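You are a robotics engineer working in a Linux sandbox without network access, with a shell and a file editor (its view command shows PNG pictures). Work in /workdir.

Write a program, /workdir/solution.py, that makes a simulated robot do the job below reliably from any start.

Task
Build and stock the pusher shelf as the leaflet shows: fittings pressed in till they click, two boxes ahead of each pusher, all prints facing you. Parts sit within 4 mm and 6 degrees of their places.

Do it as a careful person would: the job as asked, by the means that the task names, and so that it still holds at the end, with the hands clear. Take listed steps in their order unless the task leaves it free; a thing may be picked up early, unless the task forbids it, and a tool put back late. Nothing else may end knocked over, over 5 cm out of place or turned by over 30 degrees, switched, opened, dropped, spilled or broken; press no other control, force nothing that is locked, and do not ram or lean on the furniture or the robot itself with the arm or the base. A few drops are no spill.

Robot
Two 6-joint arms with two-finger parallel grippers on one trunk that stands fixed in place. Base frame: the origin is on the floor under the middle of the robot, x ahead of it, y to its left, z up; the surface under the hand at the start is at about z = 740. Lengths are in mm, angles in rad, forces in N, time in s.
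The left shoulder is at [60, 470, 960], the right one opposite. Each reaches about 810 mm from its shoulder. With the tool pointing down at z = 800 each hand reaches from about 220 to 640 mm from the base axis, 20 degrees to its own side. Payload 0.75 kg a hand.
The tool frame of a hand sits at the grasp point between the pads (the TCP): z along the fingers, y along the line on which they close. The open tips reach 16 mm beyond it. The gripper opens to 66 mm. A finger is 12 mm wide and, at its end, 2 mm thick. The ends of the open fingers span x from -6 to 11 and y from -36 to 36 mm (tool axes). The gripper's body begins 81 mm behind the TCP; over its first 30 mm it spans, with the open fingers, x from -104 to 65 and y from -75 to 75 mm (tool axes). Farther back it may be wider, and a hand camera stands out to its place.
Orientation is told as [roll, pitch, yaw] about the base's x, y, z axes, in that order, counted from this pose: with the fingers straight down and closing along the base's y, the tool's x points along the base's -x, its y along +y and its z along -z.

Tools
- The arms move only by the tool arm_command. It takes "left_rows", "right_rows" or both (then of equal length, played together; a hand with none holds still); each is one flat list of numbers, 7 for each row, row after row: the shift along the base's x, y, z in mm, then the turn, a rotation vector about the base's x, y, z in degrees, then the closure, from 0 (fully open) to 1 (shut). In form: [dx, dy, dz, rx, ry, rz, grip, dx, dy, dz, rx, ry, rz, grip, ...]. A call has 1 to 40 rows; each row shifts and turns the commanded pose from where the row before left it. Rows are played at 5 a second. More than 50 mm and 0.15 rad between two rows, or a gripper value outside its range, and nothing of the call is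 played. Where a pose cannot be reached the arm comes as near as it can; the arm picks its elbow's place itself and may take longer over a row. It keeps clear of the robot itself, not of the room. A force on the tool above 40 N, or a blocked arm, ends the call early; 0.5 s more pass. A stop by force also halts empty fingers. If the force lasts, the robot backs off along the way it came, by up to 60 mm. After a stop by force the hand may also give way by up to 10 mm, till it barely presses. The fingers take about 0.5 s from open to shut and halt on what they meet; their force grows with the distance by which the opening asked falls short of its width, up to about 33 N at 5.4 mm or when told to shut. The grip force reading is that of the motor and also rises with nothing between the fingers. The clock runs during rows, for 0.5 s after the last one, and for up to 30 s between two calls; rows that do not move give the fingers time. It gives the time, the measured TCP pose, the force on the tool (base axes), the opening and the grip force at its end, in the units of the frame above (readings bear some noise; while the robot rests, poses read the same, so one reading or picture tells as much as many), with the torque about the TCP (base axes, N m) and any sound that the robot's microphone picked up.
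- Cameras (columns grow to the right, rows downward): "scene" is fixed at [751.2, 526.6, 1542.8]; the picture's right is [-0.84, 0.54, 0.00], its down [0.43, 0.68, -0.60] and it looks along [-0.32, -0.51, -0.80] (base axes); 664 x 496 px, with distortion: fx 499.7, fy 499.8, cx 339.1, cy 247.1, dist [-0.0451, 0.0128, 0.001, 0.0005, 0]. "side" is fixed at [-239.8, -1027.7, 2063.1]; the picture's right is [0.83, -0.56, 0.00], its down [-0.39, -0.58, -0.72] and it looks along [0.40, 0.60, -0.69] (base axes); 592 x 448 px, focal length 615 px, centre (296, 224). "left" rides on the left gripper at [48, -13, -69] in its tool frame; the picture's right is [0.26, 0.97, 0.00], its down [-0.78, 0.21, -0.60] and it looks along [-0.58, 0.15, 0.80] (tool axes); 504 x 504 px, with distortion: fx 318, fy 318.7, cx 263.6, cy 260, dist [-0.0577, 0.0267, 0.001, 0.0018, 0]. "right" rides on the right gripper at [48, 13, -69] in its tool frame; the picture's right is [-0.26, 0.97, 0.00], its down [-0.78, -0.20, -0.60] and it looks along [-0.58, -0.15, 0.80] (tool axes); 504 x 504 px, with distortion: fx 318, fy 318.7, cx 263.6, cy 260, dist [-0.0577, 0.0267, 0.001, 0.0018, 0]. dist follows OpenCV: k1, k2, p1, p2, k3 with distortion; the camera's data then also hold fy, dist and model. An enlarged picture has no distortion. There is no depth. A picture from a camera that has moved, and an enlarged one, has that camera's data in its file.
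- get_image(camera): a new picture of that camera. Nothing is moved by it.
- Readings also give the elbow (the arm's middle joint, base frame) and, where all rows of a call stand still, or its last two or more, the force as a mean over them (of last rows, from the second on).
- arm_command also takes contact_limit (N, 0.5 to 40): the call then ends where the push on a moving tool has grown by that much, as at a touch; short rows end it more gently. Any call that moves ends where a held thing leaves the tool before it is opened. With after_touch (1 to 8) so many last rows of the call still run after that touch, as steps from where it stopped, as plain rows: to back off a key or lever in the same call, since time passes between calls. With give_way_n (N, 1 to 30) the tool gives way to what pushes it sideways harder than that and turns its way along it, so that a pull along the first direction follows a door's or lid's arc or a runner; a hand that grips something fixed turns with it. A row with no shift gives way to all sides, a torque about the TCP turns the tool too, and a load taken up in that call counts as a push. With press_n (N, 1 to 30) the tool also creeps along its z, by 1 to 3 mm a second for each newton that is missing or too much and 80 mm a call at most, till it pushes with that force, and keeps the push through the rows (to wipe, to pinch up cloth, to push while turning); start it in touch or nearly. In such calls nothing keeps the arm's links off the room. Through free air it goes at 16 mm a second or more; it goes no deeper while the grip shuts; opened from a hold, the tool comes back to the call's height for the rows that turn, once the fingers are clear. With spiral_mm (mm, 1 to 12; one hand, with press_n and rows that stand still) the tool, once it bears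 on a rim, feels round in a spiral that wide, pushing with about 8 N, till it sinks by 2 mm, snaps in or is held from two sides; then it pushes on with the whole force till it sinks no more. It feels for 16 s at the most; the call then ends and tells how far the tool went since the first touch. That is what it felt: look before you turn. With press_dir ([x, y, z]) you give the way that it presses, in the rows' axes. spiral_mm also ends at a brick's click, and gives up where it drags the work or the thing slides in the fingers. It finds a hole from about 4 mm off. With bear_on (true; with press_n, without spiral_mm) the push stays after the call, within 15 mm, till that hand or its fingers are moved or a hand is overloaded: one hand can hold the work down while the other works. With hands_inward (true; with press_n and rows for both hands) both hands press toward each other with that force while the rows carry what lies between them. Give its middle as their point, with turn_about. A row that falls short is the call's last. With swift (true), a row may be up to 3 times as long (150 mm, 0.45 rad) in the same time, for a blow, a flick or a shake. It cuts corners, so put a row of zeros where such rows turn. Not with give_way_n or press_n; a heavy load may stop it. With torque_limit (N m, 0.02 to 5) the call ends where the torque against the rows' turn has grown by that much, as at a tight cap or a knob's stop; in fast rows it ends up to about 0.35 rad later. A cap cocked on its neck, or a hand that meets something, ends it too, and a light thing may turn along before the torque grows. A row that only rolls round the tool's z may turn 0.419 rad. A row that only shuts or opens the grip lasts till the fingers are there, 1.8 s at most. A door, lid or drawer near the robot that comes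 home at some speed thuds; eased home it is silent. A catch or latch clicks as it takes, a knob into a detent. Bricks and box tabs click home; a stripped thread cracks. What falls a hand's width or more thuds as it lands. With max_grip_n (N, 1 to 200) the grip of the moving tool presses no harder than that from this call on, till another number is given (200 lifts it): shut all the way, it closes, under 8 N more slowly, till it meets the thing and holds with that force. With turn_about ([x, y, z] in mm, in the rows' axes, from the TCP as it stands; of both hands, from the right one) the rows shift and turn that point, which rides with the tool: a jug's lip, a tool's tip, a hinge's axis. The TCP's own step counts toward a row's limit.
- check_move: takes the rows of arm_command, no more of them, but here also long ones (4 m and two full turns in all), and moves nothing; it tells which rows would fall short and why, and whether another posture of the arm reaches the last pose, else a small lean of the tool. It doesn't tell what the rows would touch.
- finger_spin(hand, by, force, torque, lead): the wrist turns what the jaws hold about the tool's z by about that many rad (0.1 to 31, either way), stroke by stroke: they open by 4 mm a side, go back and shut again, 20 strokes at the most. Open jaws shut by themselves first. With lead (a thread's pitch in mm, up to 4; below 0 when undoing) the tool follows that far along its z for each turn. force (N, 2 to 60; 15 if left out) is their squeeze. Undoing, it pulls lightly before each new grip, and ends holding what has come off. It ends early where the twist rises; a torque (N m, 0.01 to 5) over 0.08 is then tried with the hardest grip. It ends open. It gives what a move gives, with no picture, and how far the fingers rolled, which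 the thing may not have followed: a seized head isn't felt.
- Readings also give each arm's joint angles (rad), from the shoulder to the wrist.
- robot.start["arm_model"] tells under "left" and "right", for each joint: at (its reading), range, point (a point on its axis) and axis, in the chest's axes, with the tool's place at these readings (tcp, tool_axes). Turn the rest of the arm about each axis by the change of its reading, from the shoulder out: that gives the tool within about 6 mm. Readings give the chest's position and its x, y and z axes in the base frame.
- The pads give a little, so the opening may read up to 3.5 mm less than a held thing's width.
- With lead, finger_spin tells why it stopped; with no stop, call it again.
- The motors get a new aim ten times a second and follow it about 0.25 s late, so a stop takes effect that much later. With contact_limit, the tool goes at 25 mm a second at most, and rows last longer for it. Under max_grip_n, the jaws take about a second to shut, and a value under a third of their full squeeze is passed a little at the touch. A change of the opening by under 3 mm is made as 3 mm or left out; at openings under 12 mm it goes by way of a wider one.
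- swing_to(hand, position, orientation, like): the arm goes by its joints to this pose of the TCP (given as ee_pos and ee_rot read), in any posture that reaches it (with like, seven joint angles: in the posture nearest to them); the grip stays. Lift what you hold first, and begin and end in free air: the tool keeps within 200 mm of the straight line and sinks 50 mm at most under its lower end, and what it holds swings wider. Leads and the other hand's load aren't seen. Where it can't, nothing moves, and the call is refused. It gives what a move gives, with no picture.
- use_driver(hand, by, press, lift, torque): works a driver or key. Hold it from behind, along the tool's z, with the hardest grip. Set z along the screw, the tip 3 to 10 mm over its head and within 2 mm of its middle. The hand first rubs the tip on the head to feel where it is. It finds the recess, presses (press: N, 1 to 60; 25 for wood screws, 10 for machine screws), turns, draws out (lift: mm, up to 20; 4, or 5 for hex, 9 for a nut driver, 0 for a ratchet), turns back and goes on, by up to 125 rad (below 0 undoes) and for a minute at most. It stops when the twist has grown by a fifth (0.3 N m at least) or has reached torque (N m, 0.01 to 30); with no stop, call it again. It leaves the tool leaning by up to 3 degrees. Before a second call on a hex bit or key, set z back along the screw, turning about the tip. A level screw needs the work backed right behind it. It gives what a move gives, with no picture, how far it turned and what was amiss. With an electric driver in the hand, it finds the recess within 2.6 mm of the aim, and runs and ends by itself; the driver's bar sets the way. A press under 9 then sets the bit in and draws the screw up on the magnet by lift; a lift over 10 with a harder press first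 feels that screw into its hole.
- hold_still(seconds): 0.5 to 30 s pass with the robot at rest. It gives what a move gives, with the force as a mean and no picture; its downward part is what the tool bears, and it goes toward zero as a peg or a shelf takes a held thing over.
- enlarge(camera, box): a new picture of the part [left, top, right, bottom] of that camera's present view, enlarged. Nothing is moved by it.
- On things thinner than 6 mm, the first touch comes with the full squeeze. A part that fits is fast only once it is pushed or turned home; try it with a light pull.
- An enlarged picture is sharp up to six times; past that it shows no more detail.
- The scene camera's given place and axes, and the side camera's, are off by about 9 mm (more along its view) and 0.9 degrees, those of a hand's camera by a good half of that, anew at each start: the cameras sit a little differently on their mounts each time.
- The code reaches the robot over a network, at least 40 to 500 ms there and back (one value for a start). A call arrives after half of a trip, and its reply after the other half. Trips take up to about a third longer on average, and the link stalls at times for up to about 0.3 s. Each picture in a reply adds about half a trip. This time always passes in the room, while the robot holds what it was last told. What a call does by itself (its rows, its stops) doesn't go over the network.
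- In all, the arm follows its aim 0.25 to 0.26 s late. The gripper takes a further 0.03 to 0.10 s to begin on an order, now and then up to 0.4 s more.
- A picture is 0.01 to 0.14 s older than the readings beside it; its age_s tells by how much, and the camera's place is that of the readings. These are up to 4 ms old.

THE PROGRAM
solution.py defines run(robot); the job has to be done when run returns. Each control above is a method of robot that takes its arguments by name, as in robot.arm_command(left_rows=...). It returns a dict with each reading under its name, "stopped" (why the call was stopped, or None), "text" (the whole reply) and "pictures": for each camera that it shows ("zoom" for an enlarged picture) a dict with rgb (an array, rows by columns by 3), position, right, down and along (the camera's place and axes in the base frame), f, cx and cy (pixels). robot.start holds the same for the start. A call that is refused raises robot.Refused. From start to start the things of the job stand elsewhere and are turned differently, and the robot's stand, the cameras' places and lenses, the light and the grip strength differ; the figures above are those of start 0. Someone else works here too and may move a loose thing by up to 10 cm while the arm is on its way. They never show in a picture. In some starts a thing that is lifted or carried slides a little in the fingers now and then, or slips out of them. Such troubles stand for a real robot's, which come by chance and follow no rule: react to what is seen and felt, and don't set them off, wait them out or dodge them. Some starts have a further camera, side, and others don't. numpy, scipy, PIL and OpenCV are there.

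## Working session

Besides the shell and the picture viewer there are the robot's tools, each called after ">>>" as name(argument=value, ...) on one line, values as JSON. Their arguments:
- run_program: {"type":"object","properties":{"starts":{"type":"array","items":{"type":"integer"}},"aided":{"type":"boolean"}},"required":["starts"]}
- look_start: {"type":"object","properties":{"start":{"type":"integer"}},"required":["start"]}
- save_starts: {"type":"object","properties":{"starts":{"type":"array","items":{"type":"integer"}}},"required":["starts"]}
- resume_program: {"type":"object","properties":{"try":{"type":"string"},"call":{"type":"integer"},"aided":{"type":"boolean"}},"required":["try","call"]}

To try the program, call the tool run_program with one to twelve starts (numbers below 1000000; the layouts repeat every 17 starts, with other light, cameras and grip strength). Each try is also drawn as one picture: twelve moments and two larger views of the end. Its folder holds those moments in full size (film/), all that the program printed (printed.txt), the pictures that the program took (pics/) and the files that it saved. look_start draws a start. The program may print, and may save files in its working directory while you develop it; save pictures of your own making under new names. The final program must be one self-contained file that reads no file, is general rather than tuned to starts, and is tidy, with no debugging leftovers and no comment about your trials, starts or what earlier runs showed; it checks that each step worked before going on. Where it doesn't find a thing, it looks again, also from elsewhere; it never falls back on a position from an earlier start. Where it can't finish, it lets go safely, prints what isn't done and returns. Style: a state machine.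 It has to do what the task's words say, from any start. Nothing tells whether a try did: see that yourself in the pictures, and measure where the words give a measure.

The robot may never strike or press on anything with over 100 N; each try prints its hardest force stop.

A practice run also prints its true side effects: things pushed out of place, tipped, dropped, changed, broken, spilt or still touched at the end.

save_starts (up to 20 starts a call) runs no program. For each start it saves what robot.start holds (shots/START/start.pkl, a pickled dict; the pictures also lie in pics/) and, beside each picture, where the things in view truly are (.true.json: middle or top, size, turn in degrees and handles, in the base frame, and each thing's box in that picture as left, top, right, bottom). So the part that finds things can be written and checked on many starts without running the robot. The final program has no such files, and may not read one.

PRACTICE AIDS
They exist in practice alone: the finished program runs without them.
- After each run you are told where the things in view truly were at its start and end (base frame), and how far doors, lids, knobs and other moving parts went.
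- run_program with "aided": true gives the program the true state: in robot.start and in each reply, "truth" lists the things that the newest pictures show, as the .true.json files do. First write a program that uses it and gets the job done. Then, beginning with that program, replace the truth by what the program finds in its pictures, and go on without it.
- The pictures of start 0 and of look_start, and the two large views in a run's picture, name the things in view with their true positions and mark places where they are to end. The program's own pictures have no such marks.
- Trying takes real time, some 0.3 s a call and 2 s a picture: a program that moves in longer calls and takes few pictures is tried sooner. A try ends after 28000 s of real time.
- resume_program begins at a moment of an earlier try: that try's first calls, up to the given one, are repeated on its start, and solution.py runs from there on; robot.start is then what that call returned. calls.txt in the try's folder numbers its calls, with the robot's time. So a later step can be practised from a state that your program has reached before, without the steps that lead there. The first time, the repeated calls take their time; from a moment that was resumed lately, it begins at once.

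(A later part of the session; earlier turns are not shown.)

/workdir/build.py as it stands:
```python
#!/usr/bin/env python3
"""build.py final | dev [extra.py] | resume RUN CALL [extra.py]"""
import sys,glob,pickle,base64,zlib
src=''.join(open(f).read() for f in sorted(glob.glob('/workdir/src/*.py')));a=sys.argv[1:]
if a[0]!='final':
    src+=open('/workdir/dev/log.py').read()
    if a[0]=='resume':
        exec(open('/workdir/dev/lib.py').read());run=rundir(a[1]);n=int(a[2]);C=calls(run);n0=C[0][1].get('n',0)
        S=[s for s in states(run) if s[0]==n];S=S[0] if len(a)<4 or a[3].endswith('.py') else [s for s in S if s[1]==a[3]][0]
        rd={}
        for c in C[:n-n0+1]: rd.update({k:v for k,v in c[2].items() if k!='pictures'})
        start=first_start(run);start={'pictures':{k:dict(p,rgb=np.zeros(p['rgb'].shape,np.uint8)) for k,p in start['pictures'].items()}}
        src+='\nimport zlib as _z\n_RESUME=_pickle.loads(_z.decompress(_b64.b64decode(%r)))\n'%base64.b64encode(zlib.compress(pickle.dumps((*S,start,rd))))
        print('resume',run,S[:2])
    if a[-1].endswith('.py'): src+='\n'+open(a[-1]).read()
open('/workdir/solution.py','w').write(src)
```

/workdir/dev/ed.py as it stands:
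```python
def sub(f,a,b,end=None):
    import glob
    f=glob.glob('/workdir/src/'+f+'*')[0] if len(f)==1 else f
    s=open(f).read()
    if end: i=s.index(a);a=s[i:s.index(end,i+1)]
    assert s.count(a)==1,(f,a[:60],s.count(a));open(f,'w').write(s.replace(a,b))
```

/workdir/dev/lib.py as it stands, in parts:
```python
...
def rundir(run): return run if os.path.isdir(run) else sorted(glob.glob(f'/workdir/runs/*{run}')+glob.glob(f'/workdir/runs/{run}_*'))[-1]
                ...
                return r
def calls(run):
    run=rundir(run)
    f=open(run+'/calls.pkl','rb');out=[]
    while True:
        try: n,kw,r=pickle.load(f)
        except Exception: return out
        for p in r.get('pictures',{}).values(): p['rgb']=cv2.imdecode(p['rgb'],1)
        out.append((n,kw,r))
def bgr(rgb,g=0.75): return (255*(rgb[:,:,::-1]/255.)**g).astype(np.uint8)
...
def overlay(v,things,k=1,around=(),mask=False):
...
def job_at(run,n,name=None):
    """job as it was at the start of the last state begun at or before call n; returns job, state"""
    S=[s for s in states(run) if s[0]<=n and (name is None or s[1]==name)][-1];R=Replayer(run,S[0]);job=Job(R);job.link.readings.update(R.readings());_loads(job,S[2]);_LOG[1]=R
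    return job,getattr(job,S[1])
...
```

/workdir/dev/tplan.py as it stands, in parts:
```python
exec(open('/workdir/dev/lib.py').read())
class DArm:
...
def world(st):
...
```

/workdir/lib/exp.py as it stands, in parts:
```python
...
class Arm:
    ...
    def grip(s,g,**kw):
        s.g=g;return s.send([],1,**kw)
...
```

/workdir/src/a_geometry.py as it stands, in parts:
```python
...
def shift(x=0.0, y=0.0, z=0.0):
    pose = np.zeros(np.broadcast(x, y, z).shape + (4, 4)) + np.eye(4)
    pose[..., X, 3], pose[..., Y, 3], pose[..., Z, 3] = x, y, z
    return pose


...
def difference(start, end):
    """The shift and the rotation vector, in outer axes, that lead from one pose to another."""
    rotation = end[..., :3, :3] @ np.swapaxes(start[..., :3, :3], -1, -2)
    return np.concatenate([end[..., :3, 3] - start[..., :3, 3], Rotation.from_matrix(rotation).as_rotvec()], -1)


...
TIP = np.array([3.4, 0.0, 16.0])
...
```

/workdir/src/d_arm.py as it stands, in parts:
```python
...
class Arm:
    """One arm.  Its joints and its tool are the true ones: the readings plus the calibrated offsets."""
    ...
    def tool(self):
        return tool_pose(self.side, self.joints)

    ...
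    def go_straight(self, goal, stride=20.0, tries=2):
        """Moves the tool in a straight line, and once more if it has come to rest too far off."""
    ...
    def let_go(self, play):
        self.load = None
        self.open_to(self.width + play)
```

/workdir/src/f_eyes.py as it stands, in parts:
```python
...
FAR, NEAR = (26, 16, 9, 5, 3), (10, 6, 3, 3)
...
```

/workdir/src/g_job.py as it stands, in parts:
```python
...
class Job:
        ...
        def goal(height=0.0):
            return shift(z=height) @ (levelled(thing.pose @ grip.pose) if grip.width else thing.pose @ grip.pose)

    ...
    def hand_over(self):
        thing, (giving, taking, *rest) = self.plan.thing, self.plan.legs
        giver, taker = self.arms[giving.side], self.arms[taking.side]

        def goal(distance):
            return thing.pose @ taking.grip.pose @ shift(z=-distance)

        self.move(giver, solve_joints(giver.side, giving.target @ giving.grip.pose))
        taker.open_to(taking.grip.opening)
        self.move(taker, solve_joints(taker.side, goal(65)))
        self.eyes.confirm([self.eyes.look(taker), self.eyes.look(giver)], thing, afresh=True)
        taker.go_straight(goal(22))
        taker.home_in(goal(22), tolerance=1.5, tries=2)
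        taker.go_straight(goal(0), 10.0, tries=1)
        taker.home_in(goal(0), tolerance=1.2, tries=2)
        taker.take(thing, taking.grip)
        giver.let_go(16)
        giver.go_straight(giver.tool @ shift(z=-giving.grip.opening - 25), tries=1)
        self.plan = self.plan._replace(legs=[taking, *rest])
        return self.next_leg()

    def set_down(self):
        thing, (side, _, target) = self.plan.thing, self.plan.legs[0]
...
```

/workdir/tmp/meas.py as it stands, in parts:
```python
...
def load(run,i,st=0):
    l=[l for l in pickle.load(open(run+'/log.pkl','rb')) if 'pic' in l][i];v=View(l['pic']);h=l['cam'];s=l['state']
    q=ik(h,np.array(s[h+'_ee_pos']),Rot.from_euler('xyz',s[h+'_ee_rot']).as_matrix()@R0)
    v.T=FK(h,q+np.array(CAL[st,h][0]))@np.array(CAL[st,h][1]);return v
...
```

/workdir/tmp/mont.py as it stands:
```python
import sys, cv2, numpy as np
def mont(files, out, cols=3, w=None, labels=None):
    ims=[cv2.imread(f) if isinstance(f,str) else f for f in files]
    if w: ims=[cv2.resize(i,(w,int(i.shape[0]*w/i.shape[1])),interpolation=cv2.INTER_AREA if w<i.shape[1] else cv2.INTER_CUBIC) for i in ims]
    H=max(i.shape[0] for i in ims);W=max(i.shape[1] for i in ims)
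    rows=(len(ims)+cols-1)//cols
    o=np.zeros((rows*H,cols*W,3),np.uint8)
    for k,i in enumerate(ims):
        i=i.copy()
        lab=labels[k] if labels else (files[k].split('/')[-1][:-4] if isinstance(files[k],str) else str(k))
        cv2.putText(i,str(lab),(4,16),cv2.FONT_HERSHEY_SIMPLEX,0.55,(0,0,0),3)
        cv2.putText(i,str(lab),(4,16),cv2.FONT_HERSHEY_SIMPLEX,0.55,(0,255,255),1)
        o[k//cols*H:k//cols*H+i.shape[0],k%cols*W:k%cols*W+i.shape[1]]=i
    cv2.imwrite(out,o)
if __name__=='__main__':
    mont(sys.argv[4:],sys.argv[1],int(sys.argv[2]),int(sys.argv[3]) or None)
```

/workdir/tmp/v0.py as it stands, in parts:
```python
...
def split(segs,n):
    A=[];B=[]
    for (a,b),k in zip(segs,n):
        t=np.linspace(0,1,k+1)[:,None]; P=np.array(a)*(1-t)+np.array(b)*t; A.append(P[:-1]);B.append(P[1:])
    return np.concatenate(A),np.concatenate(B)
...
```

```bash
cd /workdir && python3 - <<'E'
exec(open('dev/ed.py').read())
sub('g','''        giver.let_go(16)
        giver.go_straight(giver.tool @ shift(z=-giving.grip.opening - 25), tries=1)
        self.plan = self.plan._replace(legs=[taking, *rest])
''','''        self.plan = self.plan._replace(legs=[taking, *rest])
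        giver.let_go(16)
        giver.go_straight(giver.tool @ shift(z=-giving.grip.opening - 25), tries=1)
''')
E
./build.py dev
```

```text
(no output)
```

>>> run_program(starts=[0,2,4])

```text
start 0: the program ran to its end; ended at 4239 s after 3113 calls; force stops 1, the hardest at 40 N; side effects: none; picture: runs/042_start0/film.png
truly, at the start (base frame, mm): pusher shelf deck middle [493.0, -25.0, 748.0], turned -90.0 degrees; eye cream box middle [364.0, 176.0, 781.0], turned -174.0 degrees; eye cream box middle [455.0, -206.0, 781.0], turned -36.0 degrees; neck cream box middle [609.0, 360.0, 781.0], turned 85.0 degrees; neck cream box middle [392.0, -316.0, 781.0], turned 159.0 degrees; hand cream box middle [335.0, 313.0, 781.0], turned 103.0 degrees; hand cream box middle [294.0, -343.0, 781.0], turned -167.0 degrees; price strip middle [288.0, -48.0, 764.0], turned -84.0 degrees; lane divider middle [557.0, 194.0, 745.0], turned 132.0 degrees; lane divider middle [629.0, 57.0, 745.0], turned -3.0 degrees; lane divider middle [411.0, 274.0, 745.0], turned 162.0 degrees; lane divider middle [533.0, 292.0, 762.0], turned -86.0 degrees; front fence middle [328.0, -44.0, 771.0], turned -84.0 degrees; pusher track middle [585.0, -178.0, 750.0], turned 97.0 degrees; pusher track middle [570.0, -254.0, 750.0], turned -96.0 degrees; pusher track middle [498.0, -364.0, 751.0], turned -155.0 degrees
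truly, at the end (base frame, mm): pusher shelf deck middle [475.0, -81.0, 748.0], turned -84.0 degrees; eye cream box middle [364.0, 176.0, 781.0], turned -174.0 degrees; eye cream box middle [441.0, -255.0, 781.0], turned 92.0 degrees; neck cream box middle [609.0, 360.0, 781.0], turned 85.0 degrees; neck cream box middle [392.0, -316.0, 781.0], turned 159.0 degrees; hand cream box middle [335.0, 313.0, 781.0], turned 103.0 degrees; hand cream box middle [294.0, -343.0, 781.0], turned -167.0 degrees; price strip middle [288.0, -48.0, 764.0], turned -84.0 degrees; lane divider middle [557.0, 194.0, 745.0], turned 132.0 degrees; lane divider middle [629.0, 57.0, 745.0], turned -3.0 degrees; lane divider middle [411.0, 274.0, 745.0], turned 162.0 degrees; lane divider middle [533.0, 292.0, 762.0], turned -86.0 degrees; front fence middle [328.0, -44.0, 771.0], turned -84.0 degrees; pusher track middle [561.0, -287.0, 750.0], turned -107.0 degrees; pusher track middle [519.0, -359.0, 750.0], turned 90.0 degrees; pusher track middle [488.0, -122.0, 762.0], turned -84.0 degrees
Trouble: the track is not where it was
Trouble: the deck is not where it was
The right track is in.
Trouble: the deck is not where it was
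Trouble: the middle track does not go in
Trouble: the deck is not where it was
Trouble: the deck is not where it was
Trouble: the deck is not where it was
Trouble: the right arm was stopped: stopped in row 2 (right hand): the force on the tool passed its limit at 40 N (the readings are from after the stop); the commanded pose is now the measured one
Trouble: the right arm cannot reach that far
Trouble: the deck is not where it was
Trouble: the middle track does not go in
Trouble: the right arm cannot reach that far
Trouble: the middle track does not go in
Trouble: the deck is not where it was
Trouble: the deck is not where it was
Trouble: the deck is not where it was
Trouble: the right arm cannot reach that far
Trouble: the right arm has no free way
Trouble: the middle track does not go in
Trouble: the middle track does not go in
Trouble: the middle track does not go in
Trouble: the right hand has missed the deck
Trouble: the right hand has missed the deck
Trouble: the right hand has missed the deck
Trouble: the right hand has missed the deck
Not done: left track, middle track, divider 1, divider 2, divider 3, divider 4, fence, first teal box, second teal box, first purple box, second purple box, first orange box, second orange box, price strip, flag

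start 2: the program ran to its end; ended at 2583 s after 1642 calls; force stops 0; side effects: push strip is still touched; picture: runs/042_start2/film.png
truly, at the start (base frame, mm): pusher shelf deck middle [564.0, -88.0, 748.0], turned -179.0 degrees; eye cream box middle [689.0, 229.0, 781.0], turned 90.0 degrees; eye cream box middle [490.0, -354.0, 781.0], turned 37.0 degrees; neck cream box middle [329.0, 235.0, 781.0], turned -15.0 degrees; neck cream box middle [366.0, -291.0, 781.0], turned -84.0 degrees; hand cream box middle [431.0, 305.0, 781.0], turned 48.0 degrees; hand cream box middle [304.0, -256.0, 781.0], turned 12.0 degrees; price strip middle [347.0, -53.0, 764.0], turned -96.0 degrees; lane divider middle [598.0, 121.0, 762.0], turned -97.0 degrees; lane divider middle [345.0, 141.0, 745.0], turned 87.0 degrees; lane divider middle [628.0, 76.0, 762.0], turned -92.0 degrees; lane divider middle [473.0, 214.0, 762.0], turned -88.0 degrees; front fence middle [387.0, -57.0, 771.0], turned -96.0 degrees; pusher track middle [375.0, -406.0, 750.0], turned -64.0 degrees; pusher track middle [518.0, -258.0, 750.0], turned 124.0 degrees; pusher track middle [652.0, -305.0, 750.0], turned 18.0 degrees
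truly, at the end (base frame, mm): pusher shelf deck middle [526.0, -125.0, 748.0], turned -88.0 degrees; eye cream box middle [470.0, -56.0, 801.0], turned -88.0 degrees; eye cream box middle [498.0, -55.0, 801.0], turned -88.0 degrees; neck cream box middle [473.0, -112.0, 801.0], turned -88.0 degrees; neck cream box middle [501.0, -110.0, 801.0], turned -88.0 degrees; hand cream box middle [475.0, -169.0, 801.0], turned -88.0 degrees; hand cream box middle [503.0, -168.0, 801.0], turned -88.0 degrees; price strip middle [461.0, -132.0, 926.0], turned -96.0 degrees; lane divider middle [535.0, -138.0, 773.0], turned 92.0 degrees; lane divider middle [531.0, -26.0, 773.0], turned 92.0 degrees; lane divider middle [533.0, -82.0, 773.0], turned -88.0 degrees; lane divider middle [538.0, -194.0, 773.0], turned -87.0 degrees; front fence middle [457.0, -114.0, 773.0], turned -88.0 degrees; pusher track middle [534.0, -110.0, 762.0], turned -88.0 degrees; pusher track middle [537.0, -166.0, 762.0], turned -88.0 degrees; pusher track middle [532.0, -54.0, 762.0], turned -88.0 degrees
Trouble: the right arm cannot reach that far
The right track is in.
The middle track is in.
The left track is in.
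The divider 4 is in.
Trouble: the right arm has no free way
Trouble: the right arm has no free way
Trouble: the right arm has no free way
Trouble: the right arm has no free way
Trouble: the right arm has no free way
Trouble: the right arm has no free way
Trouble: the right arm has no free way
Trouble: the right arm has no free way
Trouble: the right arm has no free way
Trouble: the right arm has no free way
Trouble: the right arm has no free way
Trouble: the right arm has no free way
Trouble: the right arm has no free way
The divider 1 is in.
The divider 3 is in.
The divider 2 is in.
The fence is in.
Trouble: the first teal box does not go down
The first teal box is in.
The second teal box is in.
The first purple box is in.
The second purple box is in.
Trouble: the right arm has no free way
Trouble: the left arm has no free way
The first orange box is in.
Trouble: the right arm has no free way
Trouble: the right arm has no free way
Trouble: the right arm has no free way
Trouble: the right arm has no free way
Trouble: the right arm has no free way
Trouble: the right arm has no free way
The second orange box is in.
Trouble: there is no way to go on with the price strip
Trouble: the deck is not where it was
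Trouble: there is no place to put the strip down
Trouble: there is no place to put the strip down
Trouble: there is no place to put the strip down
Trouble: there is no place to put the strip down
Not done: price strip, flag

start 4: the program ran to its end; ended at 2262 s after 1550 calls; force stops 2, the hardest at 40 N; side effects: none; picture: runs/042_start4/film.png
truly, at the start (base frame, mm): pusher shelf deck middle [564.0, -68.0, 748.0], turned -93.0 degrees; eye cream box middle [314.0, 235.0, 781.0], turned 94.0 degrees; eye cream box middle [295.0, -350.0, 781.0], turned 99.0 degrees; neck cream box middle [438.0, 301.0, 781.0], turned -83.0 degrees; neck cream box middle [367.0, -356.0, 781.0], turned 80.0 degrees; hand cream box middle [518.0, 307.0, 781.0], turned 13.0 degrees; hand cream box middle [328.0, -230.0, 781.0], turned 49.0 degrees; price strip middle [364.0, -16.0, 764.0], turned -83.0 degrees; lane divider middle [408.0, 187.0, 745.0], turned 6.0 degrees; lane divider middle [561.0, 117.0, 762.0], turned -77.0 degrees; lane divider middle [636.0, 254.0, 745.0], turned -2.0 degrees; lane divider middle [525.0, 216.0, 762.0], turned -95.0 degrees; front fence middle [404.0, -11.0, 771.0], turned -83.0 degrees; pusher track middle [495.0, -227.0, 750.0], turned -91.0 degrees; pusher track middle [633.0, -321.0, 750.0], turned 135.0 degrees; pusher track middle [465.0, -427.0, 751.0], turned 160.0 degrees
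truly, at the end (base frame, mm): pusher shelf deck middle [545.0, -173.0, 748.0], turned -91.0 degrees; eye cream box middle [293.0, -9.0, 781.0], turned -91.0 degrees; eye cream box middle [492.0, -103.0, 801.0], turned -91.0 degrees; neck cream box middle [438.0, 301.0, 781.0], turned -83.0 degrees; neck cream box middle [367.0, -356.0, 781.0], turned 80.0 degrees; hand cream box middle [518.0, 307.0, 781.0], turned 13.0 degrees; hand cream box middle [328.0, -230.0, 781.0], turned 49.0 degrees; price strip middle [365.0, -16.0, 764.0], turned -83.0 degrees; lane divider middle [554.0, -76.0, 773.0], turned 89.0 degrees; lane divider middle [553.0, -188.0, 773.0], turned 89.0 degrees; lane divider middle [553.0, -132.0, 773.0], turned -91.0 degrees; lane divider middle [552.0, -244.0, 773.0], turned 89.0 degrees; front fence middle [476.0, -159.0, 773.0], turned -91.0 degrees; pusher track middle [554.0, -104.0, 762.0], turned -91.0 degrees; pusher track middle [553.0, -160.0, 762.0], turned -91.0 degrees; pusher track middle [553.0, -216.0, 762.0], turned -91.0 degrees
Trouble: the deck is not where it was
Trouble: the right track does not go in
Trouble: the right track does not go in
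Trouble: the right hand does not get down to the track
Trouble: the right arm was stopped: stopped in row 1 (right hand): the force on the tool passed its limit at 40 N (the readings are from after the stop); the commanded pose is now the measured one
The right track is in.
The middle track is in.
The left track is in.
The divider 4 is in.
The divider 1 is in.
The divider 3 is in.
The divider 2 is in.
The fence is in.
Trouble: the right arm was stopped: stopped in row 8 (right hand): the force on the tool passed its limit at 40 N (the readings are from after the stop); the commanded pose is now the measured one
Trouble: the first teal box does not go down
Trouble: the first teal box does not go down
Trouble: the deck is not where it was
The first teal box is in.
Trouble: the right arm has no free way
Trouble: the right arm has no free way
Trouble: the right arm has no free way
Trouble: the right arm has no free way
Trouble: the right arm has no free way
Trouble: the right arm has no free way
Trouble: the right arm has no free way
Trouble: the right arm has no free way
Trouble: the right arm has no free way
Trouble: the right arm has no free way
Trouble: the right arm has no free way
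Trouble: the right arm has no free way
Trouble: the right arm has no free way
Trouble: the right arm has no free way
Trouble: the right arm has no free way
Trouble: the right arm has no free way
Not done: second teal box, first purple box, second purple box, first orange box, second orange box, price strip, flag
```

```bash
cd /workdir; du -sh runs/042*; df -h . | tail -1; grep -n -E "^\[|TROUBLE" runs/042_start0/log.txt | cut -c1-110 | grep -v -E "choose|pick" | head -60
```

```text
510M	runs/042_start0
233M	runs/042_start2
268M	runs/042_start4
/dev/vda        252G  4.2G   77G   6% /
1:[0 t=0] calibrate 
2:[14 t=21] survey 
24:[64 t=118] reach track None score 28 at [ 605.2 -179.4  755.8] legs [('right', 30, 8)]
26:  TROUBLE in reach the track is not where it was
27:[67 t=155] recover 
28:[68 t=157] search 
36:[76 t=175] reach teal None score 35 at [ 456.3 -209.4  781. ] legs [('right', 28, 0)]
43:[89 t=198] set_down 
49:[99 t=213] reach track None score 26 at [ 629.9 -190.2  755.8] legs [('right', 30, 8)]
56:[113 t=234] set_down 
62:[122 t=248] reach deck None score 16 at [495.8 -25.6 748. ] legs [('right', 41, 0)]
67:[131 t=261] slide_deck 
75:[144 t=276] reach track right track score 33 at [ 493.  -352.9  755.8] legs [('right', 30, 0)]
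82:[155 t=293] insert 
139:  TROUBLE in sight the deck is not where it was
140:  TROUBLE in insert the deck is not where it was
141:[295 t=484] recover 
142:[296 t=487] insert 
185:[399 t=601] press_home 
192:[409 t=618] step_done 
194:[409 t=618] reach track middle track score 30 at [ 577.  -384.3  755.8] legs [('right', 30, 0)]
201:[422 t=641] insert 
257:  TROUBLE in sight the deck is not where it was
258:  TROUBLE in insert the deck is not where it was
259:[554 t=810] recover 
260:[555 t=813] insert 
340:  TROUBLE in insert the middle track does not go in
341:[759 t=1087] recover 
342:[760 t=1089] insert 
395:  TROUBLE in sight the deck is not where it was
396:  TROUBLE in insert the deck is not where it was
397:[892 t=1252] recover 
398:[893 t=1255] set_down 
404:[904 t=1276] reach track middle track score 29 at [ 558.4 -256.2  755.8] legs [('right', 30, 8)]
411:[914 t=1294] insert 
487:  TROUBLE in sight the deck is not where it was
488:  TROUBLE in insert the deck is not where it was
489:[1104 t=1516] recover 
490:[1105 t=1519] insert 
509:  TROUBLE in sight the deck is not where it was
510:  TROUBLE in insert the deck is not where it was
511:[1151 t=1568] recover 
512:[1152 t=1571] insert 
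594:  TROUBLE in insert the right arm was stopped: stopped in row 2 (right hand): the force on the tool passed
595:[1371 t=1843] recover 
596:[1372 t=1845] set_down 
602:[1381 t=1862] reach deck None score 19 at [460.  -87.1 748. ] legs [('right', 41, 0)]
607:[1393 t=1882] slide_deck 
614:[1404 t=1896] reach track middle track score 29 at [ 466.7 -399.1  755.8] legs [('right', 30, 0)]
621:[1416 t=1918] insert 
625:  TROUBLE in insert the right arm cannot reach that far
626:[1420 t=1926] recover 
627:[1420 t=1926] insert 
687:  TROUBLE in sight the deck is not where it was
688:  TROUBLE in insert the deck is not where it was
689:[1568 t=2109] recover 
690:[1569 t=2112] insert 
758:  TROUBLE in insert the middle track does not go in
759:[1738 t=2350] recover 
760:[1739 t=2352] set_down 
```

```bash
cd /workdir && sed -n '25p;82,139p' runs/042_start0/log.txt | cut -c1-230 | sed 's/  */ /g'
```

```text
 try 12 [0. 0. 0.] try 15 [0. 0. 0.] try 17 [0. 0. 0.] 67 measure tr10 de77 te86 d=[0. 0. 0. 0. 0. 0.] drift [0 0 0 0 0 0] 0.1s
[155 t=293] insert 
 159 measure de63 te65 tr51 tr68 d=[-1. 0.5 0. 0. 0. 0.2] drift [ 4 1 2 -5 2 1] [-2 -1 -1 1 11 4] hand [ 1. 0.2 0.2 -0.9 0.1 -0.1] 0.3s
 try 70 [1.4 0.1 2. ] try 38 [1.2 2.1 0.4] try 65 [-9.5 -6.8 -3.4] 159 measure de63 te65 fe48 tr50 tr69 d=[1. 0.4 0. 0. 0. 0.2] drift [ 4 2 1 -6 -1 0] [-2 2 1 1 4 3] hand [ 1.2 0.3 -0.1 -1.1 0.2 -0.
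 sight [-0.8 3.8 26.4 -0.4 0.3 0.3]
 167 home_in 7 moves left [1.7 0.2 0.9]
 169 measure de63 te68 tr0 tr71 d=[ 0.5 -0.4 0. 0. 0. -0.1] drift [ 3 1 1 -8 -1 2] [-1 4 1 -2 -1 1] hand [ 1.2 0.4 -0.2 -1.1 0.4 -0. ] 0.2s
 sight [ 0.4 -1.5 7.4 -0.1 -0.1 -0.2]
 176 home_in 7 moves left [-1.3 -0.7 -0.8]
 178 measure de62 te66 tr31 tr71 d=[0.5 0.3 0. 0. 0. 0.1] drift [ 3 1 1 -7 -3 1] [-2 4 1 -1 -1 2] hand [ 1.3 0.3 -0.1 -1.1 0.2 -0.1] 0.2s
 sight [-0.6 1.2 8.7 0.5 0. -0.1]
 180 home_in 2 moves left [ 0.1 0.3 -0.1]
 182 measure de62 te64 tr31 tr69 d=[-0.3 -0.2 0. 0. 0. -0. ] drift [ 3 1 1 -7 -1 1] [-1 4 1 -1 -2 1] hand [ 1.3 0.3 -0.1 -1.1 0.2 -0.1] 0.2s
 sight [ 0.1 -0.1 8.3 0.2 -0.2 0.1]
 184 push F [-3.9 -2.9 7.7] tip [ 480.5 -112.8 758.2]
 185 ease F [-2.7 -1.6 0. ] tip [ 479.9 -113. 757.1]
 187 measure de62 te65 tr0 tr68 d=[0.1 0.2 0. 0. 0. 0.1] drift [ 3 2 1 -7 -2 1] [-2 4 1 0 -2 2] hand [ 1.4 0.4 -0.4 -1.4 0.8 -0. ] 0.2s
 sight [-0.1 -0.4 3.2 0.6 -0.4 -0. ]
 195 home_in 7 moves left [0.1 1.1 0.2]
 197 measure de62 te65 tr18 tr70 d=[-0.1 -0.1 0. 0. 0. -0. ] drift [ 3 1 1 -8 -2 1] [-2 4 1 -1 -2 2] hand [ 1.2 0.3 -0.1 -1.3 0.8 -0.1] 0.2s
 sight [ 1.2 0.1 7.8 0.8 -0.6 0.2]
 205 home_in 7 moves left [-0.6 0.2 0.2]
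 207 measure de62 te65 tr39 tr71 d=[ 0.1 -0.1 0. 0. 0. -0.1] drift [ 3 1 1 -7 -2 0] [-2 4 1 -1 -2 1] hand [ 1.4 0.4 -0.4 -1.2 0.9 -0. ] 0.2s
 sight [-0.1 0.6 8.1 0.2 -0.1 -0.1]
 209 push F [0.7 2.1 8.8] tip [ 480. -113.5 757.2]
 210 ease F [ 0.8 1.7 -3.4] tip [ 480.1 -113.6 757.4]
 212 measure de64 te68 tr0 tr68 d=[0.4 0.5 0. 0. 0. 0.2] drift [ 3 1 1 -6 -3 0] [-3 4 1 0 -2 3] hand [ 1.7 0.5 -0.6 -1.1 0.8 -0.1] 0.2s
 sight [ 0.5 -0.1 4.1 0.2 0.6 0.2]
 221 home_in 7 moves left [-1. -1. -0.]
 223 measure de63 te65 tr44 tr70 d=[-0.4 -0.5 0. 0. 0. -0.1] drift [ 3 1 0 -7 -2 1] [-2 4 1 -1 -3 1] hand [ 1.4 0.4 -0.4 -1.2 0.8 -0.1] 0.2s
 sight [-1.3 1.2 7.8 0.1 -0.1 0.4]
 230 home_in 7 moves left [-0.8 0.7 -1.3]
 232 measure de62 te67 tr31 tr69 d=[0.2 0.3 0. 0. 0. 0.1] drift [ 3 1 1 -8 -3 0] [-2 4 1 -1 -2 2] hand [ 1.4 0.3 -0.2 -1.1 1.1 -0.2] 0.2s
 sight [ 0.8 0.5 8.9 0.6 0.2 -0. ]
 236 home_in 4 moves left [-0.3 -0.1 -0.4]
 238 measure de61 te65 tr31 tr70 d=[-0.2 -0.1 0. 0. 0. -0. ] drift [ 3 1 0 -7 -2 1] [-2 4 1 -1 -2 2] hand [ 1.4 0.3 -0.2 -1.2 1.2 -0.2] 0.2s
 sight [-0.3 0.4 8.6 0.7 0.7 -0.1]
 240 push F [-1.7 -1.4 4.4] tip [ 483.1 -111.5 759.4]
 241 ease F [-0.2 0. -2.6] tip [ 482.8 -111.6 760.2]
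 243 measure de62 te66 tr39 tr70 d=[ 0.3 -0.1 0. 0. 0. 0.1] drift [ 3 1 1 -7 -2 0] [-2 4 1 -1 -2 1] hand [ 1.7 0.5 -0.6 -1.3 1.2 -0.2] 0.2s
 sight [-1.3 2.7 6.7 1.3 0.9 0.8]
 252 home_in 7 moves left [-1.2 -1.1 -0.2]
 254 measure de62 te66 tr44 tr70 d=[-0.3 0.1 0. 0. 0. 0. ] drift [ 3 1 1 -8 -3 0] [-2 4 1 0 -2 2] hand [ 1.4 0.4 -0.4 -1.3 1.2 -0.3] 0.2s
 sight [-1.1 1.2 7.9 0.1 0.4 -0.1]
 261 home_in 7 moves left [-0.3 -0.3 -1.3]
 263 measure de62 te67 tr40 tr68 d=[ 0. -0.1 0. 0. 0. -0. ] drift [ 3 2 1 -8 -2 0] [-2 4 1 -1 -2 1] hand [ 1.3 0.3 -0.2 -1.2 1.2 -0.3] 0.2s
 sight [-0.3 0. 9. 0.2 0.5 0.1]
 266 ease F [-6.2 -6.6 9.2] tip [ 478.1 -115.2 757.1]
 268 measure de64 te67 tr0 tr68 d=[-1.5 -1.4 0. 0. 0. -0.3] drift [ 3 1 1 -7 -3 1] [-3 4 1 0 -2 3] hand [ 1.5 0.5 -0.5 -1.4 -0.1 -0.3] 0.2s
 sight [ 0.3 -0.5 3.7 -0.9 -0. 0.2]
 277 home_in 7 moves left [ 0.5 0.3 -0.5]
 279 measure de63 te64 tr1 tr70 d=[-0.6 -0.6 0. 0. 0. -0.1] drift [ 2 1 1 -7 -1 0] [-2 4 1 0 -2 2] hand [ 1.2 0.4 -0.2 -1.5 0. -0.2] 0.2s
 sight [-0. 0. 8.4 0.3 -0.2 -0.1]
 282 ease F [ 7.6 11.8 3.7] tip [ 477.6 -115.8 757.9]
 284 measure de64 te67 tr42 tr70 d=[0.9 0.2 0. 0. 0. 0.2] drift [ 2 2 1 -8 -3 0] [-3 4 2 0 -4 3] hand [ 1.6 0.5 -0.7 -1.7 0.9 0.1] 0.2s
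 sight [ 0.5 -0.7 4.4 2.5 1. 0.1]
 293 home_in 7 moves left [ 1.2 -0.6 -1.7]
 295 measure de25 te70 tr0 tr69 d=[0. 0. 0. 0. 0. 0.] drift [0 0 0 0 0 0] [0 0 0 0 0 0] hand [ 1.6 0.5 -0.7 -1.7 0.9 0.1] 0.2s
 TROUBLE in sight the deck is not where it was
```

```bash
cd /workdir && export OMP_NUM_THREADS=1 OPENBLAS_NUM_THREADS=1 && python3 - <<'E'
s=open('dev/lib.py').read()
s=s.replace('''def calls(run):
    run=rundir(run)
    f=open(run+'/calls.pkl','rb');out=[]
    while True:
        try: n,kw,r=pickle.load(f)
        except Exception: return out
        for p in r.get('pictures',{}).values(): p['rgb']=cv2.imdecode(p['rgb'],1)
''','''class Pic(dict):
    def __getitem__(s,k):
        v=dict.__getitem__(s,k)
        return cv2.imdecode(v,1) if k=='rgb' and v.ndim<3 else v
def calls(run):
    run=rundir(run)
    f=open(run+'/calls.pkl','rb');out=[]
    while True:
        try: n,kw,r=pickle.load(f)
        except Exception: return out
        if 'pictures' in r: r['pictures']={k:Pic(p) for k,p in r['pictures'].items()}
''')
s+='''
def upto(run,n,name=None,nth=1):
    """replays the state that holds call n up to the nth measure made at or after call n; returns job, views, freedoms, reaches"""
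    job,st=job_at(run,n-1,name);inner=job.eyes.measure;box=[]
    def measure(views,fr,reaches):
        if job.link.robot.n>=n:
            box.append((views,fr,reaches))
            if len(box)==nth: raise StopIteration
        return inner(views,fr,reaches)
    job.eyes.measure=measure
    try: st()
    except StopIteration as e:
        if not box: print('stopped early',e,job.link.robot.n)
    del job.eyes.measure
    return (job,*box[-1])
def show(job,views,things=None,k=1,out='tmp/a.png'):
    things=things or [t for t in job.world.things if t.kind!='leaflet']
    cv2.imwrite('/workdir/'+out,np.hstack([overlay(v,things,k,[t for t in job.world.things if t not in things]) for v in views]))
def film(run,a,b,size=250,cols=5,out='tmp/a.png',step=1):
    C=calls(run);n0=C[0][1].get('n',0);ims=[]
    for i in range(a,min(b+1,n0+len(C))):
        for k,p in C[i-n0][2].get('pictures',{}).items():
            im=cv2.resize(bgr(p['rgb']),(size,size),interpolation=cv2.INTER_AREA);cv2.putText(im,str(i),(3,14),0,.5,(0,0,255),1);ims.append(im)
    ims=ims[::step];ims+=[ims[0]*0]*(-len(ims)%cols);cv2.imwrite('/workdir/'+out,np.vstack([np.hstack(ims[i:i+cols]) for i in range(0,len(ims),cols)]))
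'''
open('dev/lib.py','w').write(s)
E
cat > dev/t8.py <<'E'
exec(open('/workdir/dev/lib.py').read())
job,V,fr,re=upto('042_start0',295)
show(job,V,k=1.3)
print(job.eyes.measure(V,fr,re).values()); p=job.world.deck.pose
print(job.eyes.measure(V,fr,FAR).values(),difference(p,job.world.deck.pose))
E
python3 dev/t8.py
```

```text
dict_values([np.float64(0.2558128510575559), np.float64(0.7082560623653981), np.float64(0.0), np.float64(0.6978758427070848)])
dict_values([np.float64(0.631086240054601), np.float64(0.7123814001369073), np.float64(0.0), np.float64(0.7077889718730931)]) [-2.9 -4.9  0.   0.   0.   0. ]
```

View /workdir/tmp/a.png

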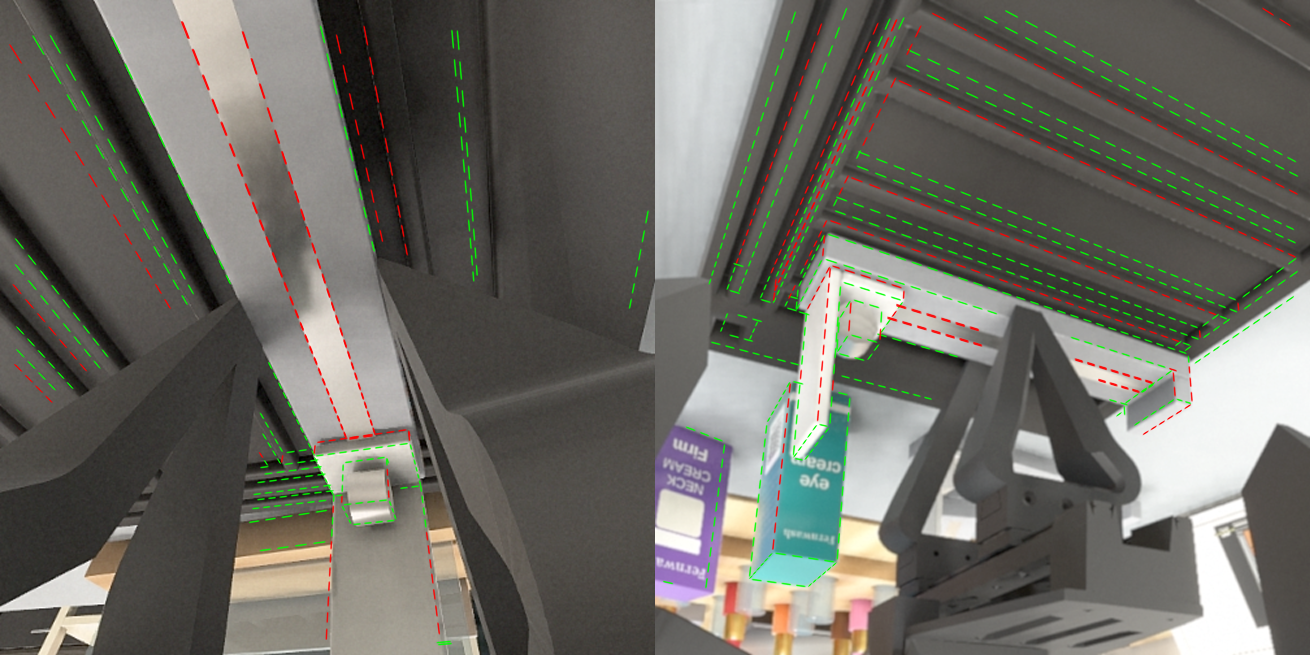

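```bash
cd /workdir && cat > dev/brief.py <<'E'
import sys,re
# brief.py RUN [from call] [to call] [level]
import glob
d=sorted(glob.glob(f'/workdir/runs/*{sys.argv[1]}'))[-1];a=int(sys.argv[2]) if len(sys.argv)>2 else 0;b=int(sys.argv[3]) if len(sys.argv)>3 else 1e9;lv=int(sys.argv[4]) if len(sys.argv)>4 else 0
n=0;out=''
sq=lambda s:re.sub(r'\[ ','[',re.sub(r' +',' ',s.strip())).replace('-0. ','0 ').replace('. ',' ').replace('.]',']').replace(' ]',']')
for l in open(d+'/log.txt'):
    m=re.match(r'\[(\d+) t=|.*? (\d+) (measure|home_in|push|ease|take)',l)
    if m: n=int(m.group(1) or m.group(2))
    if not a<=n<=b: continue
    if l[0]=='[':
        w=l.split()
        if w[2] in('choose','step_done'): continue
        out+=('\n'+sq(re.sub(r'at \[.*?\] legs ','',l)).replace("'",'') if w[2]=='reach' else '\n'*(lv>0)+' %s:%s'%(w[0][1:],w[2]))
    elif 'TROUBLE in sight' in l: pass
    elif 'TROUBLE' in l: out+=' !!'+sq(l)[11:70]
    elif 'heard' in l: out+=' '+l.split()[-1].upper()
    elif l.startswith(('END','Trace','  File')) or 'Error' in l: out+='\n'+l.strip()
    elif lv>=1:
        if 'sight' in l: out+=' S'+sq(l)[6:]
        elif ' home_in' in l: out+=' h'+l.split()[2]+(sq(l[l.index('['):]) if lv>1 else '')
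        elif ' push' in l: out+=' P%.0f@%.1f'%(float(l.split(']')[0].split()[-1]),float(l.replace(']','').split()[-1])-740)
        elif ' take' in l: out+=' '+sq(l)
        elif lv>=2 and 'measure' in l: out+='\n   '+sq(l)[:200]
print(out)
E
python3 dev/brief.py 042_start2; python3 dev/brief.py 042_start2 150 830 1 | grep -E "insert|press_home" | cut -c1-420
```

```text
 0:calibrate 14:survey
[64 t=123] reach track None score 35 [(right, 30, 0)] 73:pick 75:set_down
[86 t=186] reach track None score 13 [(right, 3.5, 15)] 98:pick 100:set_down
[110 t=225] reach deck None score 3 [(right, 41, 8)] 121:slide_deck
[136 t=264] reach deck None score 7 [(right, 41, 0)] !!reach the right arm cannot reach that far 139:recover 140:search
[148 t=287] reach deck None score 4 [(right, 41, 0)] 160:slide_deck
[173 t=320] reach deck None score 5 [(right, 41, 0)] 182:slide_deck
[209 t=371] reach deck None score 18 [(right, 41, 0)] 216:slide_deck
[229 t=396] reach track right track score 32 [(right, 30, 0)] 236:pick 238:insert 283:press_home SNAP
[296 t=499] reach track middle track score 27 [(right, 30, 0)] 306:pick 308:insert 393:press_home SNAP
[406 t=651] reach track left track score 18 [(right, 30, 15)] 415:pick 417:insert 459:press_home SNAP
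[471 t=752] reach divider None score 19 [(left, 2.4, 15)] 482:pick 484:set_down
[496 t=795] reach divider divider 4 score 35 [(right, 2.4, 0)] 507:pick 509:insert SNAP
[542 t=870] reach divider divider 1 score 15 [(left, 44, 90), (right, 2.4, 30)] 553:pick 555:hand_over !!hand_over the right arm has no free way 557:recover 558:hand_over !!hand_over the right arm has no free way 560:recover 561:hand_over !!hand_over the right arm has no free way 563:recover 564:set_down
[573 t=927] reach divider divider 1 score 15 [(left, 44, 90), (right, 2.4, 30)] 584:pick 586:hand_over !!hand_over the right arm has no free way 588:recover 589:hand_over !!hand_over the right arm has no free way 591:recover 592:hand_over !!hand_over the right arm has no free way 594:recover 595:set_down
[603 t=978] reach divider divider 1 score 15 [(left, 44, 90), (right, 2.4, 30)] 612:pick 614:hand_over !!hand_over the right arm has no free way 616:recover 617:hand_over !!hand_over the right arm has no free way 619:recover 620:hand_over !!hand_over the right arm has no free way 622:recover 623:set_down
[632 t=1029] reach divider divider 1 score 15 [(left, 44, 90), (right, 2.4, 30)] 643:pick 645:hand_over !!hand_over the right arm has no free way 647:recover 648:hand_over !!hand_over the right arm has no free way 650:recover 651:hand_over !!hand_over the right arm has no free way 653:recover 654:set_down
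[663 t=1083] reach divider divider 1 score 15 [(left, 44, 90), (right, 2.4, 30)] 674:pick 676:hand_over !!hand_over the right arm has no free way 678:recover 679:hand_over 693:insert SNAP
[728 t=1201] reach divider None score 22 [(left, 2.4, 23)] 741:pick 743:set_down
[755 t=1252] reach divider divider 3 score 32 [(right, 2.4, 8)] 765:pick 767:insert SNAP
[791 t=1316] reach divider None score 16 [(left, 2.4, 38)] 801:pick 803:set_down
[814 t=1351] reach divider divider 2 score 25 [(right, 2.4, 23)] 828:pick 830:insert SNAP
[880 t=1445] reach fence fence score 34 [(right, 4, 0)] 891:pick 893:insert SNAP
[915 t=1504] reach teal first teal box score 31 [(right, 28, 8)] 927:pick 929:insert 944:stock !!stock the first teal box does not go down 956:recover 957:insert 966:stock
[976 t=1598] reach teal None score 17 [(left, 48, 30)] 987:pick 989:set_down
[1000 t=1638] reach teal second teal box score 29 [(right, 28, 0)] 1013:pick 1015:insert 1024:stock 1042:press_home
[1051 t=1724] reach purple first purple box score 35 [(right, 28, 0)] 1060:pick 1062:insert 1100:stock
[1112 t=1808] reach purple None score 31 [(left, 28, 0)] 1123:pick 1125:set_down
[1135 t=1844] reach purple second purple box score 35 [(right, 28, 0)] 1147:pick 1149:insert 1182:stock 1200:press_home
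[1210 t=1950] reach orange first orange box score 35 [(right, 28, 0)] 1219:pick 1221:insert !!insert the right arm has no free way 1222:recover 1223:insert !!insert the left arm has no free way 1224:recover 1225:insert 1238:stock
[1255 t=2020] reach orange None score 31 [(left, 28, 0)] 1265:pick 1267:set_down
[1276 t=2055] reach orange second orange box score 35 [(right, 28, 0)] 1288:pick 1290:insert !!insert the right arm has no free way 1290:recover 1291:insert !!insert the right arm has no free way 1291:recover 1292:insert !!insert the right arm has no free way 1292:recover 1293:set_down
[1303 t=2098] reach orange second orange box score 35 [(right, 28, 0)] 1314:pick 1316:insert !!insert the right arm has no free way 1316:recover 1316:insert !!insert the right arm has no free way 1316:recover 1316:insert !!insert the right arm has no free way 1316:recover 1316:set_down
[1326 t=2130] reach orange second orange box score 35 [(right, 28, 0)] 1337:pick 1339:insert 1359:stock 1372:press_home !!choose there is no way to go on with the price strip 1383:recover 1384:search
[1415 t=2277] reach strip price strip score 6 [(left, 3, 23), (right, 3, 45)] 1424:pick 1426:hand_over 1436:insert !!insert the deck is not where it was 1639:recover !!recover there is no place to put the strip down 1640:recover !!recover there is no place to put the strip down 1641:recover !!recover there is no place to put the strip down 1642:recover !!recover there is no place to put the strip down 1642:report
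END 1642 2583.3
 238:insert S[2.3 5.2 28.1 -1.1 -4.4 0.4] h7 S[0.9 -0.7 7.7 0 -0.2 0] h7 S[-0.2 -0.9 11.6 0.1 0.2 -0.1] h7 S[0.3 -1 8.8 -0.2 0.1 -0.1] h4 S[-0.2 0.2 7.7 0 0.2 -0.2] P10@17.5 S[0.1 0.7 2.9 0.5 -0.3 -0.4]
 283:press_home h2 P11@21.7 P13@21.7 P16@21.5 SNAP P20@20.7
 308:insert S[-3.7 -4.1 11.5 0.7 -3.3 1.7] h7 S[0 -0.8 8.4 -0.8 0.5 -0.1] h7 S[0.1 0.7 5.4 0.5 -0.2 -0.2] h7 S[1.7 -2.1 5.8 -0.3 -0.3 0.1] h7 S[1.4 0.2 7.8 -0.2 -0.1 0] P9@17.8 S[-0.2 1.7 6.1 1.2 0 -0.5] h7 S[1.4 -1.5 8.1 0.2 -0.3 -0.1] h7 S[2 -2.8 7.3 -0.7 -1 0.1] h7 S[0 0 7.4 0.1 0.2 -0.1] P6@17.6 S[0.4 -0.4 3.4 0.2 0.1 0.5]
 393:press_home h2 P6@22.7 P12@22.3 P16@22.2 SNAP P18@21.2
 417:insert S[-2.3 3.5 25.2 1.1 -1.7 -0.2] h7 S[-3.1 2.5 9.3 0.6 0.5 0] h7 S[2.7 0.3 9.6 0 -0.4 -0.5] h7 S[-0.3 -0.1 8.1 0.3 -0.3 0.4] P6@19.1 P13@18.9 S[0.1 -0.6 3.4 -0.1 -0.6 0.4]
 459:press_home h0 P6@23.8 P9@23.5 P14@23.3 P18@22.9 SNAP P21@22.2
 509:insert S[-2.3 3.3 44.4 -0.1 -3.5 -0.2] h7 S[-1.1 0.8 8.8 0.3 0.2 -0.2] h6 S[0.1 0.6 8.6 0.1 -0.3 0.1] P7@41.8 P11@41.6 P16@41.4 SNAP P17@40.4 S[0.3 0.3 0 0 -0.5 0.2]
 693:insert S[2.5 -6.1 46.6 -3.8 -1.2 1.5] h7 S[0.7 -0.2 4.6 2.2 -0.2 -0.4] h5 S[0 0.6 8 -0.1 -0.6 0.3] P10@42.9 P12@42.9 P16@42.7 SNAP P19@41.8 S[0 0.4 0.2 0.1 -0.1 -0.1]
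 767:insert S[-0.5 0.9 51.8 0.6 -3.1 -0.2] h7 S[0.5 0.2 8.7 -0.3 -0.3 -0.1] P6@41.8 P11@41.5 SNAP P14@40.4 S[0.2 0.4 0 0 -0.5 0]
 830:insert
```

```bash
cd /workdir && export OMP_NUM_THREADS=1 OPENBLAS_NUM_THREADS=1 && cat > dev/t8.py <<'E'
exec(open('/workdir/dev/lib.py').read())
run,a,b=sys.argv[1],int(sys.argv[2]),int(sys.argv[3])
job,st=job_at(run,a)
arm=job.builder;op=Arm.play;oh=Arm.home_in;G=[None]
def play(s,path,stride):
    q=s.joints;op(s,path,stride)
    if a<=s.link.robot.n<=b:
        e=G[0] and difference(s.tool@shift(*G[0][1]),G[0][0]@shift(*G[0][1]))*[1,1,1,57,57,57]
        print(s.link.robot.n,'cmd',((path[-1]-q)*1e3).round().astype(int),'got',((s.joints-q)*1e3).round().astype(int),'err',None if e is None else e.round(1))
    if s.link.robot.n>b: raise SystemExit
def hi(s,goal,point=TIP,*x,**k):
    G[0]=goal,point
    if a<=s.link.robot.n<=b: print('home',(difference(s.tool@shift(*point),goal@shift(*point))*[1,1,1,57,57,57]).round(1))
    r=oh(s,goal,point,*x,**k);G[0]=None;return r
Arm.play=play;Arm.home_in=hi
st()
E
python3 dev/t8.py 042_start2 308 366 | sed 's/  */ /g'
```

```text
309 cmd [-632 -918 622 -200 887 829] got [-601 -912 573 -214 924 843] err None
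310 cmd [ 493 869 -1541 10 692 964] got [ 503 877 -1561 -28 695 974] err None
311 cmd [ 384 864 -516 580 -784 -1529] got [ 369 858 -475 609 -784 -1551] err None
314 cmd [-36 -51 76 59 -65 -21] got [-29 -11 48 57 -50 -19] err None
home [ 1.8 0.3 4.1 0.3 -0.8 -0.4]
315 cmd [ 0 -7 0 -9 -1 17] got [ 0 -5 6 1 -6 6] err [ 1.4 -0.1 2.8 0.1 -0.6 0. ]
316 cmd [ 0 -5 0 -5 0 1] got [ -7 -4 1 -13 10 11] err [-1.4 6.3 0.8 0.9 -0.5 0.8]
317 cmd [ 14 -6 10 13 -24 -19] got [ 8 -8 9 13 -33 -10] err [-1.8 -3.6 -1.9 -0.8 0.6 0. ]
318 cmd [ -8 24 2 -11 16 0] got [ 0 0 16 -7 5 -5] err [ 1.7 1.2 2.8 0.2 -0.1 -0.4]
319 cmd [ 0 -26 0 0 -9 15] got [ 0 -5 -3 -5 1 11] err [-0.3 1.4 -0.7 0.2 0.3 0.2]
320 cmd [ 0 23 0 11 -4 -14] got [ -2 1 3 9 -13 -1] err [-1.2 -0.3 0.6 -0.4 0.4 0.4]
321 cmd [ 0 -21 0 2 10 -7] got [ 0 0 -2 8 15 -12] err [ 1.7 -0. -0.2 -0.3 -0.4 -0.2]
324 cmd [ 10 -5 5 -22 -9 17] got [ 2 -1 -2 -21 -2 7] err None
home [-2.2 2. -1.6 0.2 0.1 0.1]
325 cmd [ 4 -1 8 10 -7 1] got [ 4 -2 6 6 -9 3] err [-0.3 -1.3 -0.9 -0.2 0.1 0.1]
326 cmd [ 0 23 0 -9 7 -10] got [ 0 -2 10 -6 4 0] err [ 1.7 1.7 1. 0.4 -0.2 0. ]
327 cmd [ 0 -23 0 7 -13 -1] got [ 0 1 -3 6 -8 -6] err [ 0.7 -0.7 0.8 -0.1 0. -0.2]
328 cmd [ 0 -1 0 -10 1 14] got [ 0 -4 5 -10 -3 1] err [-0.3 0.9 0.2 0.3 0.4 -0.3]
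329 cmd [ 0 0 0 10 -2 4] got [ 0 0 -1 13 -6 9] err [-0.1 -2. -0.3 -0.6 0.3 0.4]
330 cmd [ 0 0 0 -13 10 -14] got [ 0 0 -6 -11 18 -8] err [ 0.4 0.7 -1.8 0.3 0.1 -0.3]
331 cmd [ 0 25 0 7 -10 13] got [ 0 1 12 0 -24 5] err [-0.6 0.1 2.4 -0. 0.6 0.1]
home [-0.7 0.1 2.6 0.2 0.5 0.2]
334 cmd [ 0 -26 0 2 10 -13] got [ 0 -3 4 3 12 -3] err [ 2.3 1.6 2.2 0.6 -0.2 0.1]
335 cmd [ 0 -4 0 -6 -13 -1] got [ 0 -8 -6 -4 -14 -1] err [-3.4 -1.7 -4.7 -0.2 1.2 -0.1]
336 cmd [-9 29 -5 16 21 -4] got [-2 2 1 18 22 -8] err [ 2.5 -0.4 -2.7 -0.1 -0.5 -0.1]
337 cmd [ 0 3 0 -14 -14 14] got [ 0 1 0 -15 -12 14] err [-1.3 1. -2.3 0.2 0.5 0.5]
338 cmd [ 0 4 0 13 -1 -19] got [ 0 0 4 10 -5 -13] err [ 0. -0.5 -0.7 -0.2 0.2 -0.1]
339 cmd [ 0 1 0 -7 0 12] got [ 0 2 -3 0 -2 0] err [-0.5 -1. -0.4 -0.3 0.3 -0.1]
340 cmd [ 0 1 0 -2 6 3] got [-1 3 3 -1 10 0] err [ 2. 1.6 2.3 0.3 -0.4 -0.1]
home [ 2.1 1.7 2.2 0.3 -0.3 -0.1]
343 cmd [ 0 -22 0 0 -13 2] got [ 0 1 -8 -5 -7 4] err [-1.4 0. 0.3 -0. 0.5 0. ]
344 cmd [ 0 0 0 10 8 -10] got [-1 0 -2 9 9 -4] err [ 0.8 -0.3 0.1 -0.1 -0.2 -0.1]
345 cmd [ 0 0 0 -9 -6 11] got [-1 1 -3 -4 -4 1] err [-1.2 -0.1 -0.3 -0.1 0.2 -0.1]
346 cmd [0 0 0 8 8 0] got [ 0 0 -2 -1 -1 13] err [-1.7 -0.3 -0.5 -0.2 0.4 0.7]
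347 cmd [ 0 1 0 3 7 -22] got [ 0 -3 6 6 6 -18] err [ 1. -0.1 -0.4 -0.1 -0.2 -0.2]
348 cmd [ 0 19 0 -8 -8 14] got [ 0 1 5 -2 -5 1] err [ 1.1 0.5 1.3 -0. -0.2 -0.2]
349 cmd [ 0 -21 0 -1 -4 4] got [-1 -1 0 -2 1 1] err [ 0.2 1.3 0.3 0. -0. -0.2]
352 cmd [ 0 29 2 0 -11 0] got [ 1 2 3 -6 -21 10] err None
353 cmd [ 0 11 7 0 2 0] got [ 1 4 1 3 4 -2] err None
354 cmd [ 2 -35 -4 -3 -8 8] got [ 0 -1 -6 -2 5 6] err None
357 cmd [ 0 -26 -10 0 23 0] got [ 0 -8 -18 0 29 3] err None
358 cmd [ -7 35 -7 16 7 -26] got [ -7 -1 2 15 -6 -23] err None
home [-3.4 -0.8 -8.4 -0.7 0.8 -0.1]
359 cmd [10 13 -9 -7 18 15] got [ 2 5 0 -6 10 4] err [-0.8 1.3 -5.1 0.1 0.3 -0.1]
360 cmd [ 0 6 0 13 -9 -1] got [ 2 3 -2 8 -9 7] err [-0.4 -2.2 -3.8 -0.5 0.4 0.3]
361 cmd [ 0 4 0 -13 8 -12] got [ 0 6 0 -4 8 -9] err [ 1.5 0.2 0.2 0.1 -0.2 -0.2]
362 cmd [ 0 0 0 -3 -10 14] got [ 0 4 0 -4 -3 7] err [ 1.4 1. 2.7 0.4 -0.1 0. ]
363 cmd [ 0 -26 0 0 -4 -10] got [ 1 -1 5 -3 -5 -4] err [ 1.3 1.1 3.3 0.4 0.1 -0.2]
364 cmd [ 0 -5 0 0 -3 13] got [ 1 -11 7 -2 -19 8] err [-2.1 -1.4 -1.4 -0.3 1.2 0.2]
365 cmd [ 0 24 0 1 13 -12] got [ 0 1 0 0 18 -1] err [ 1.2 1.1 -0.6 0.4 0.3 0.1]
```

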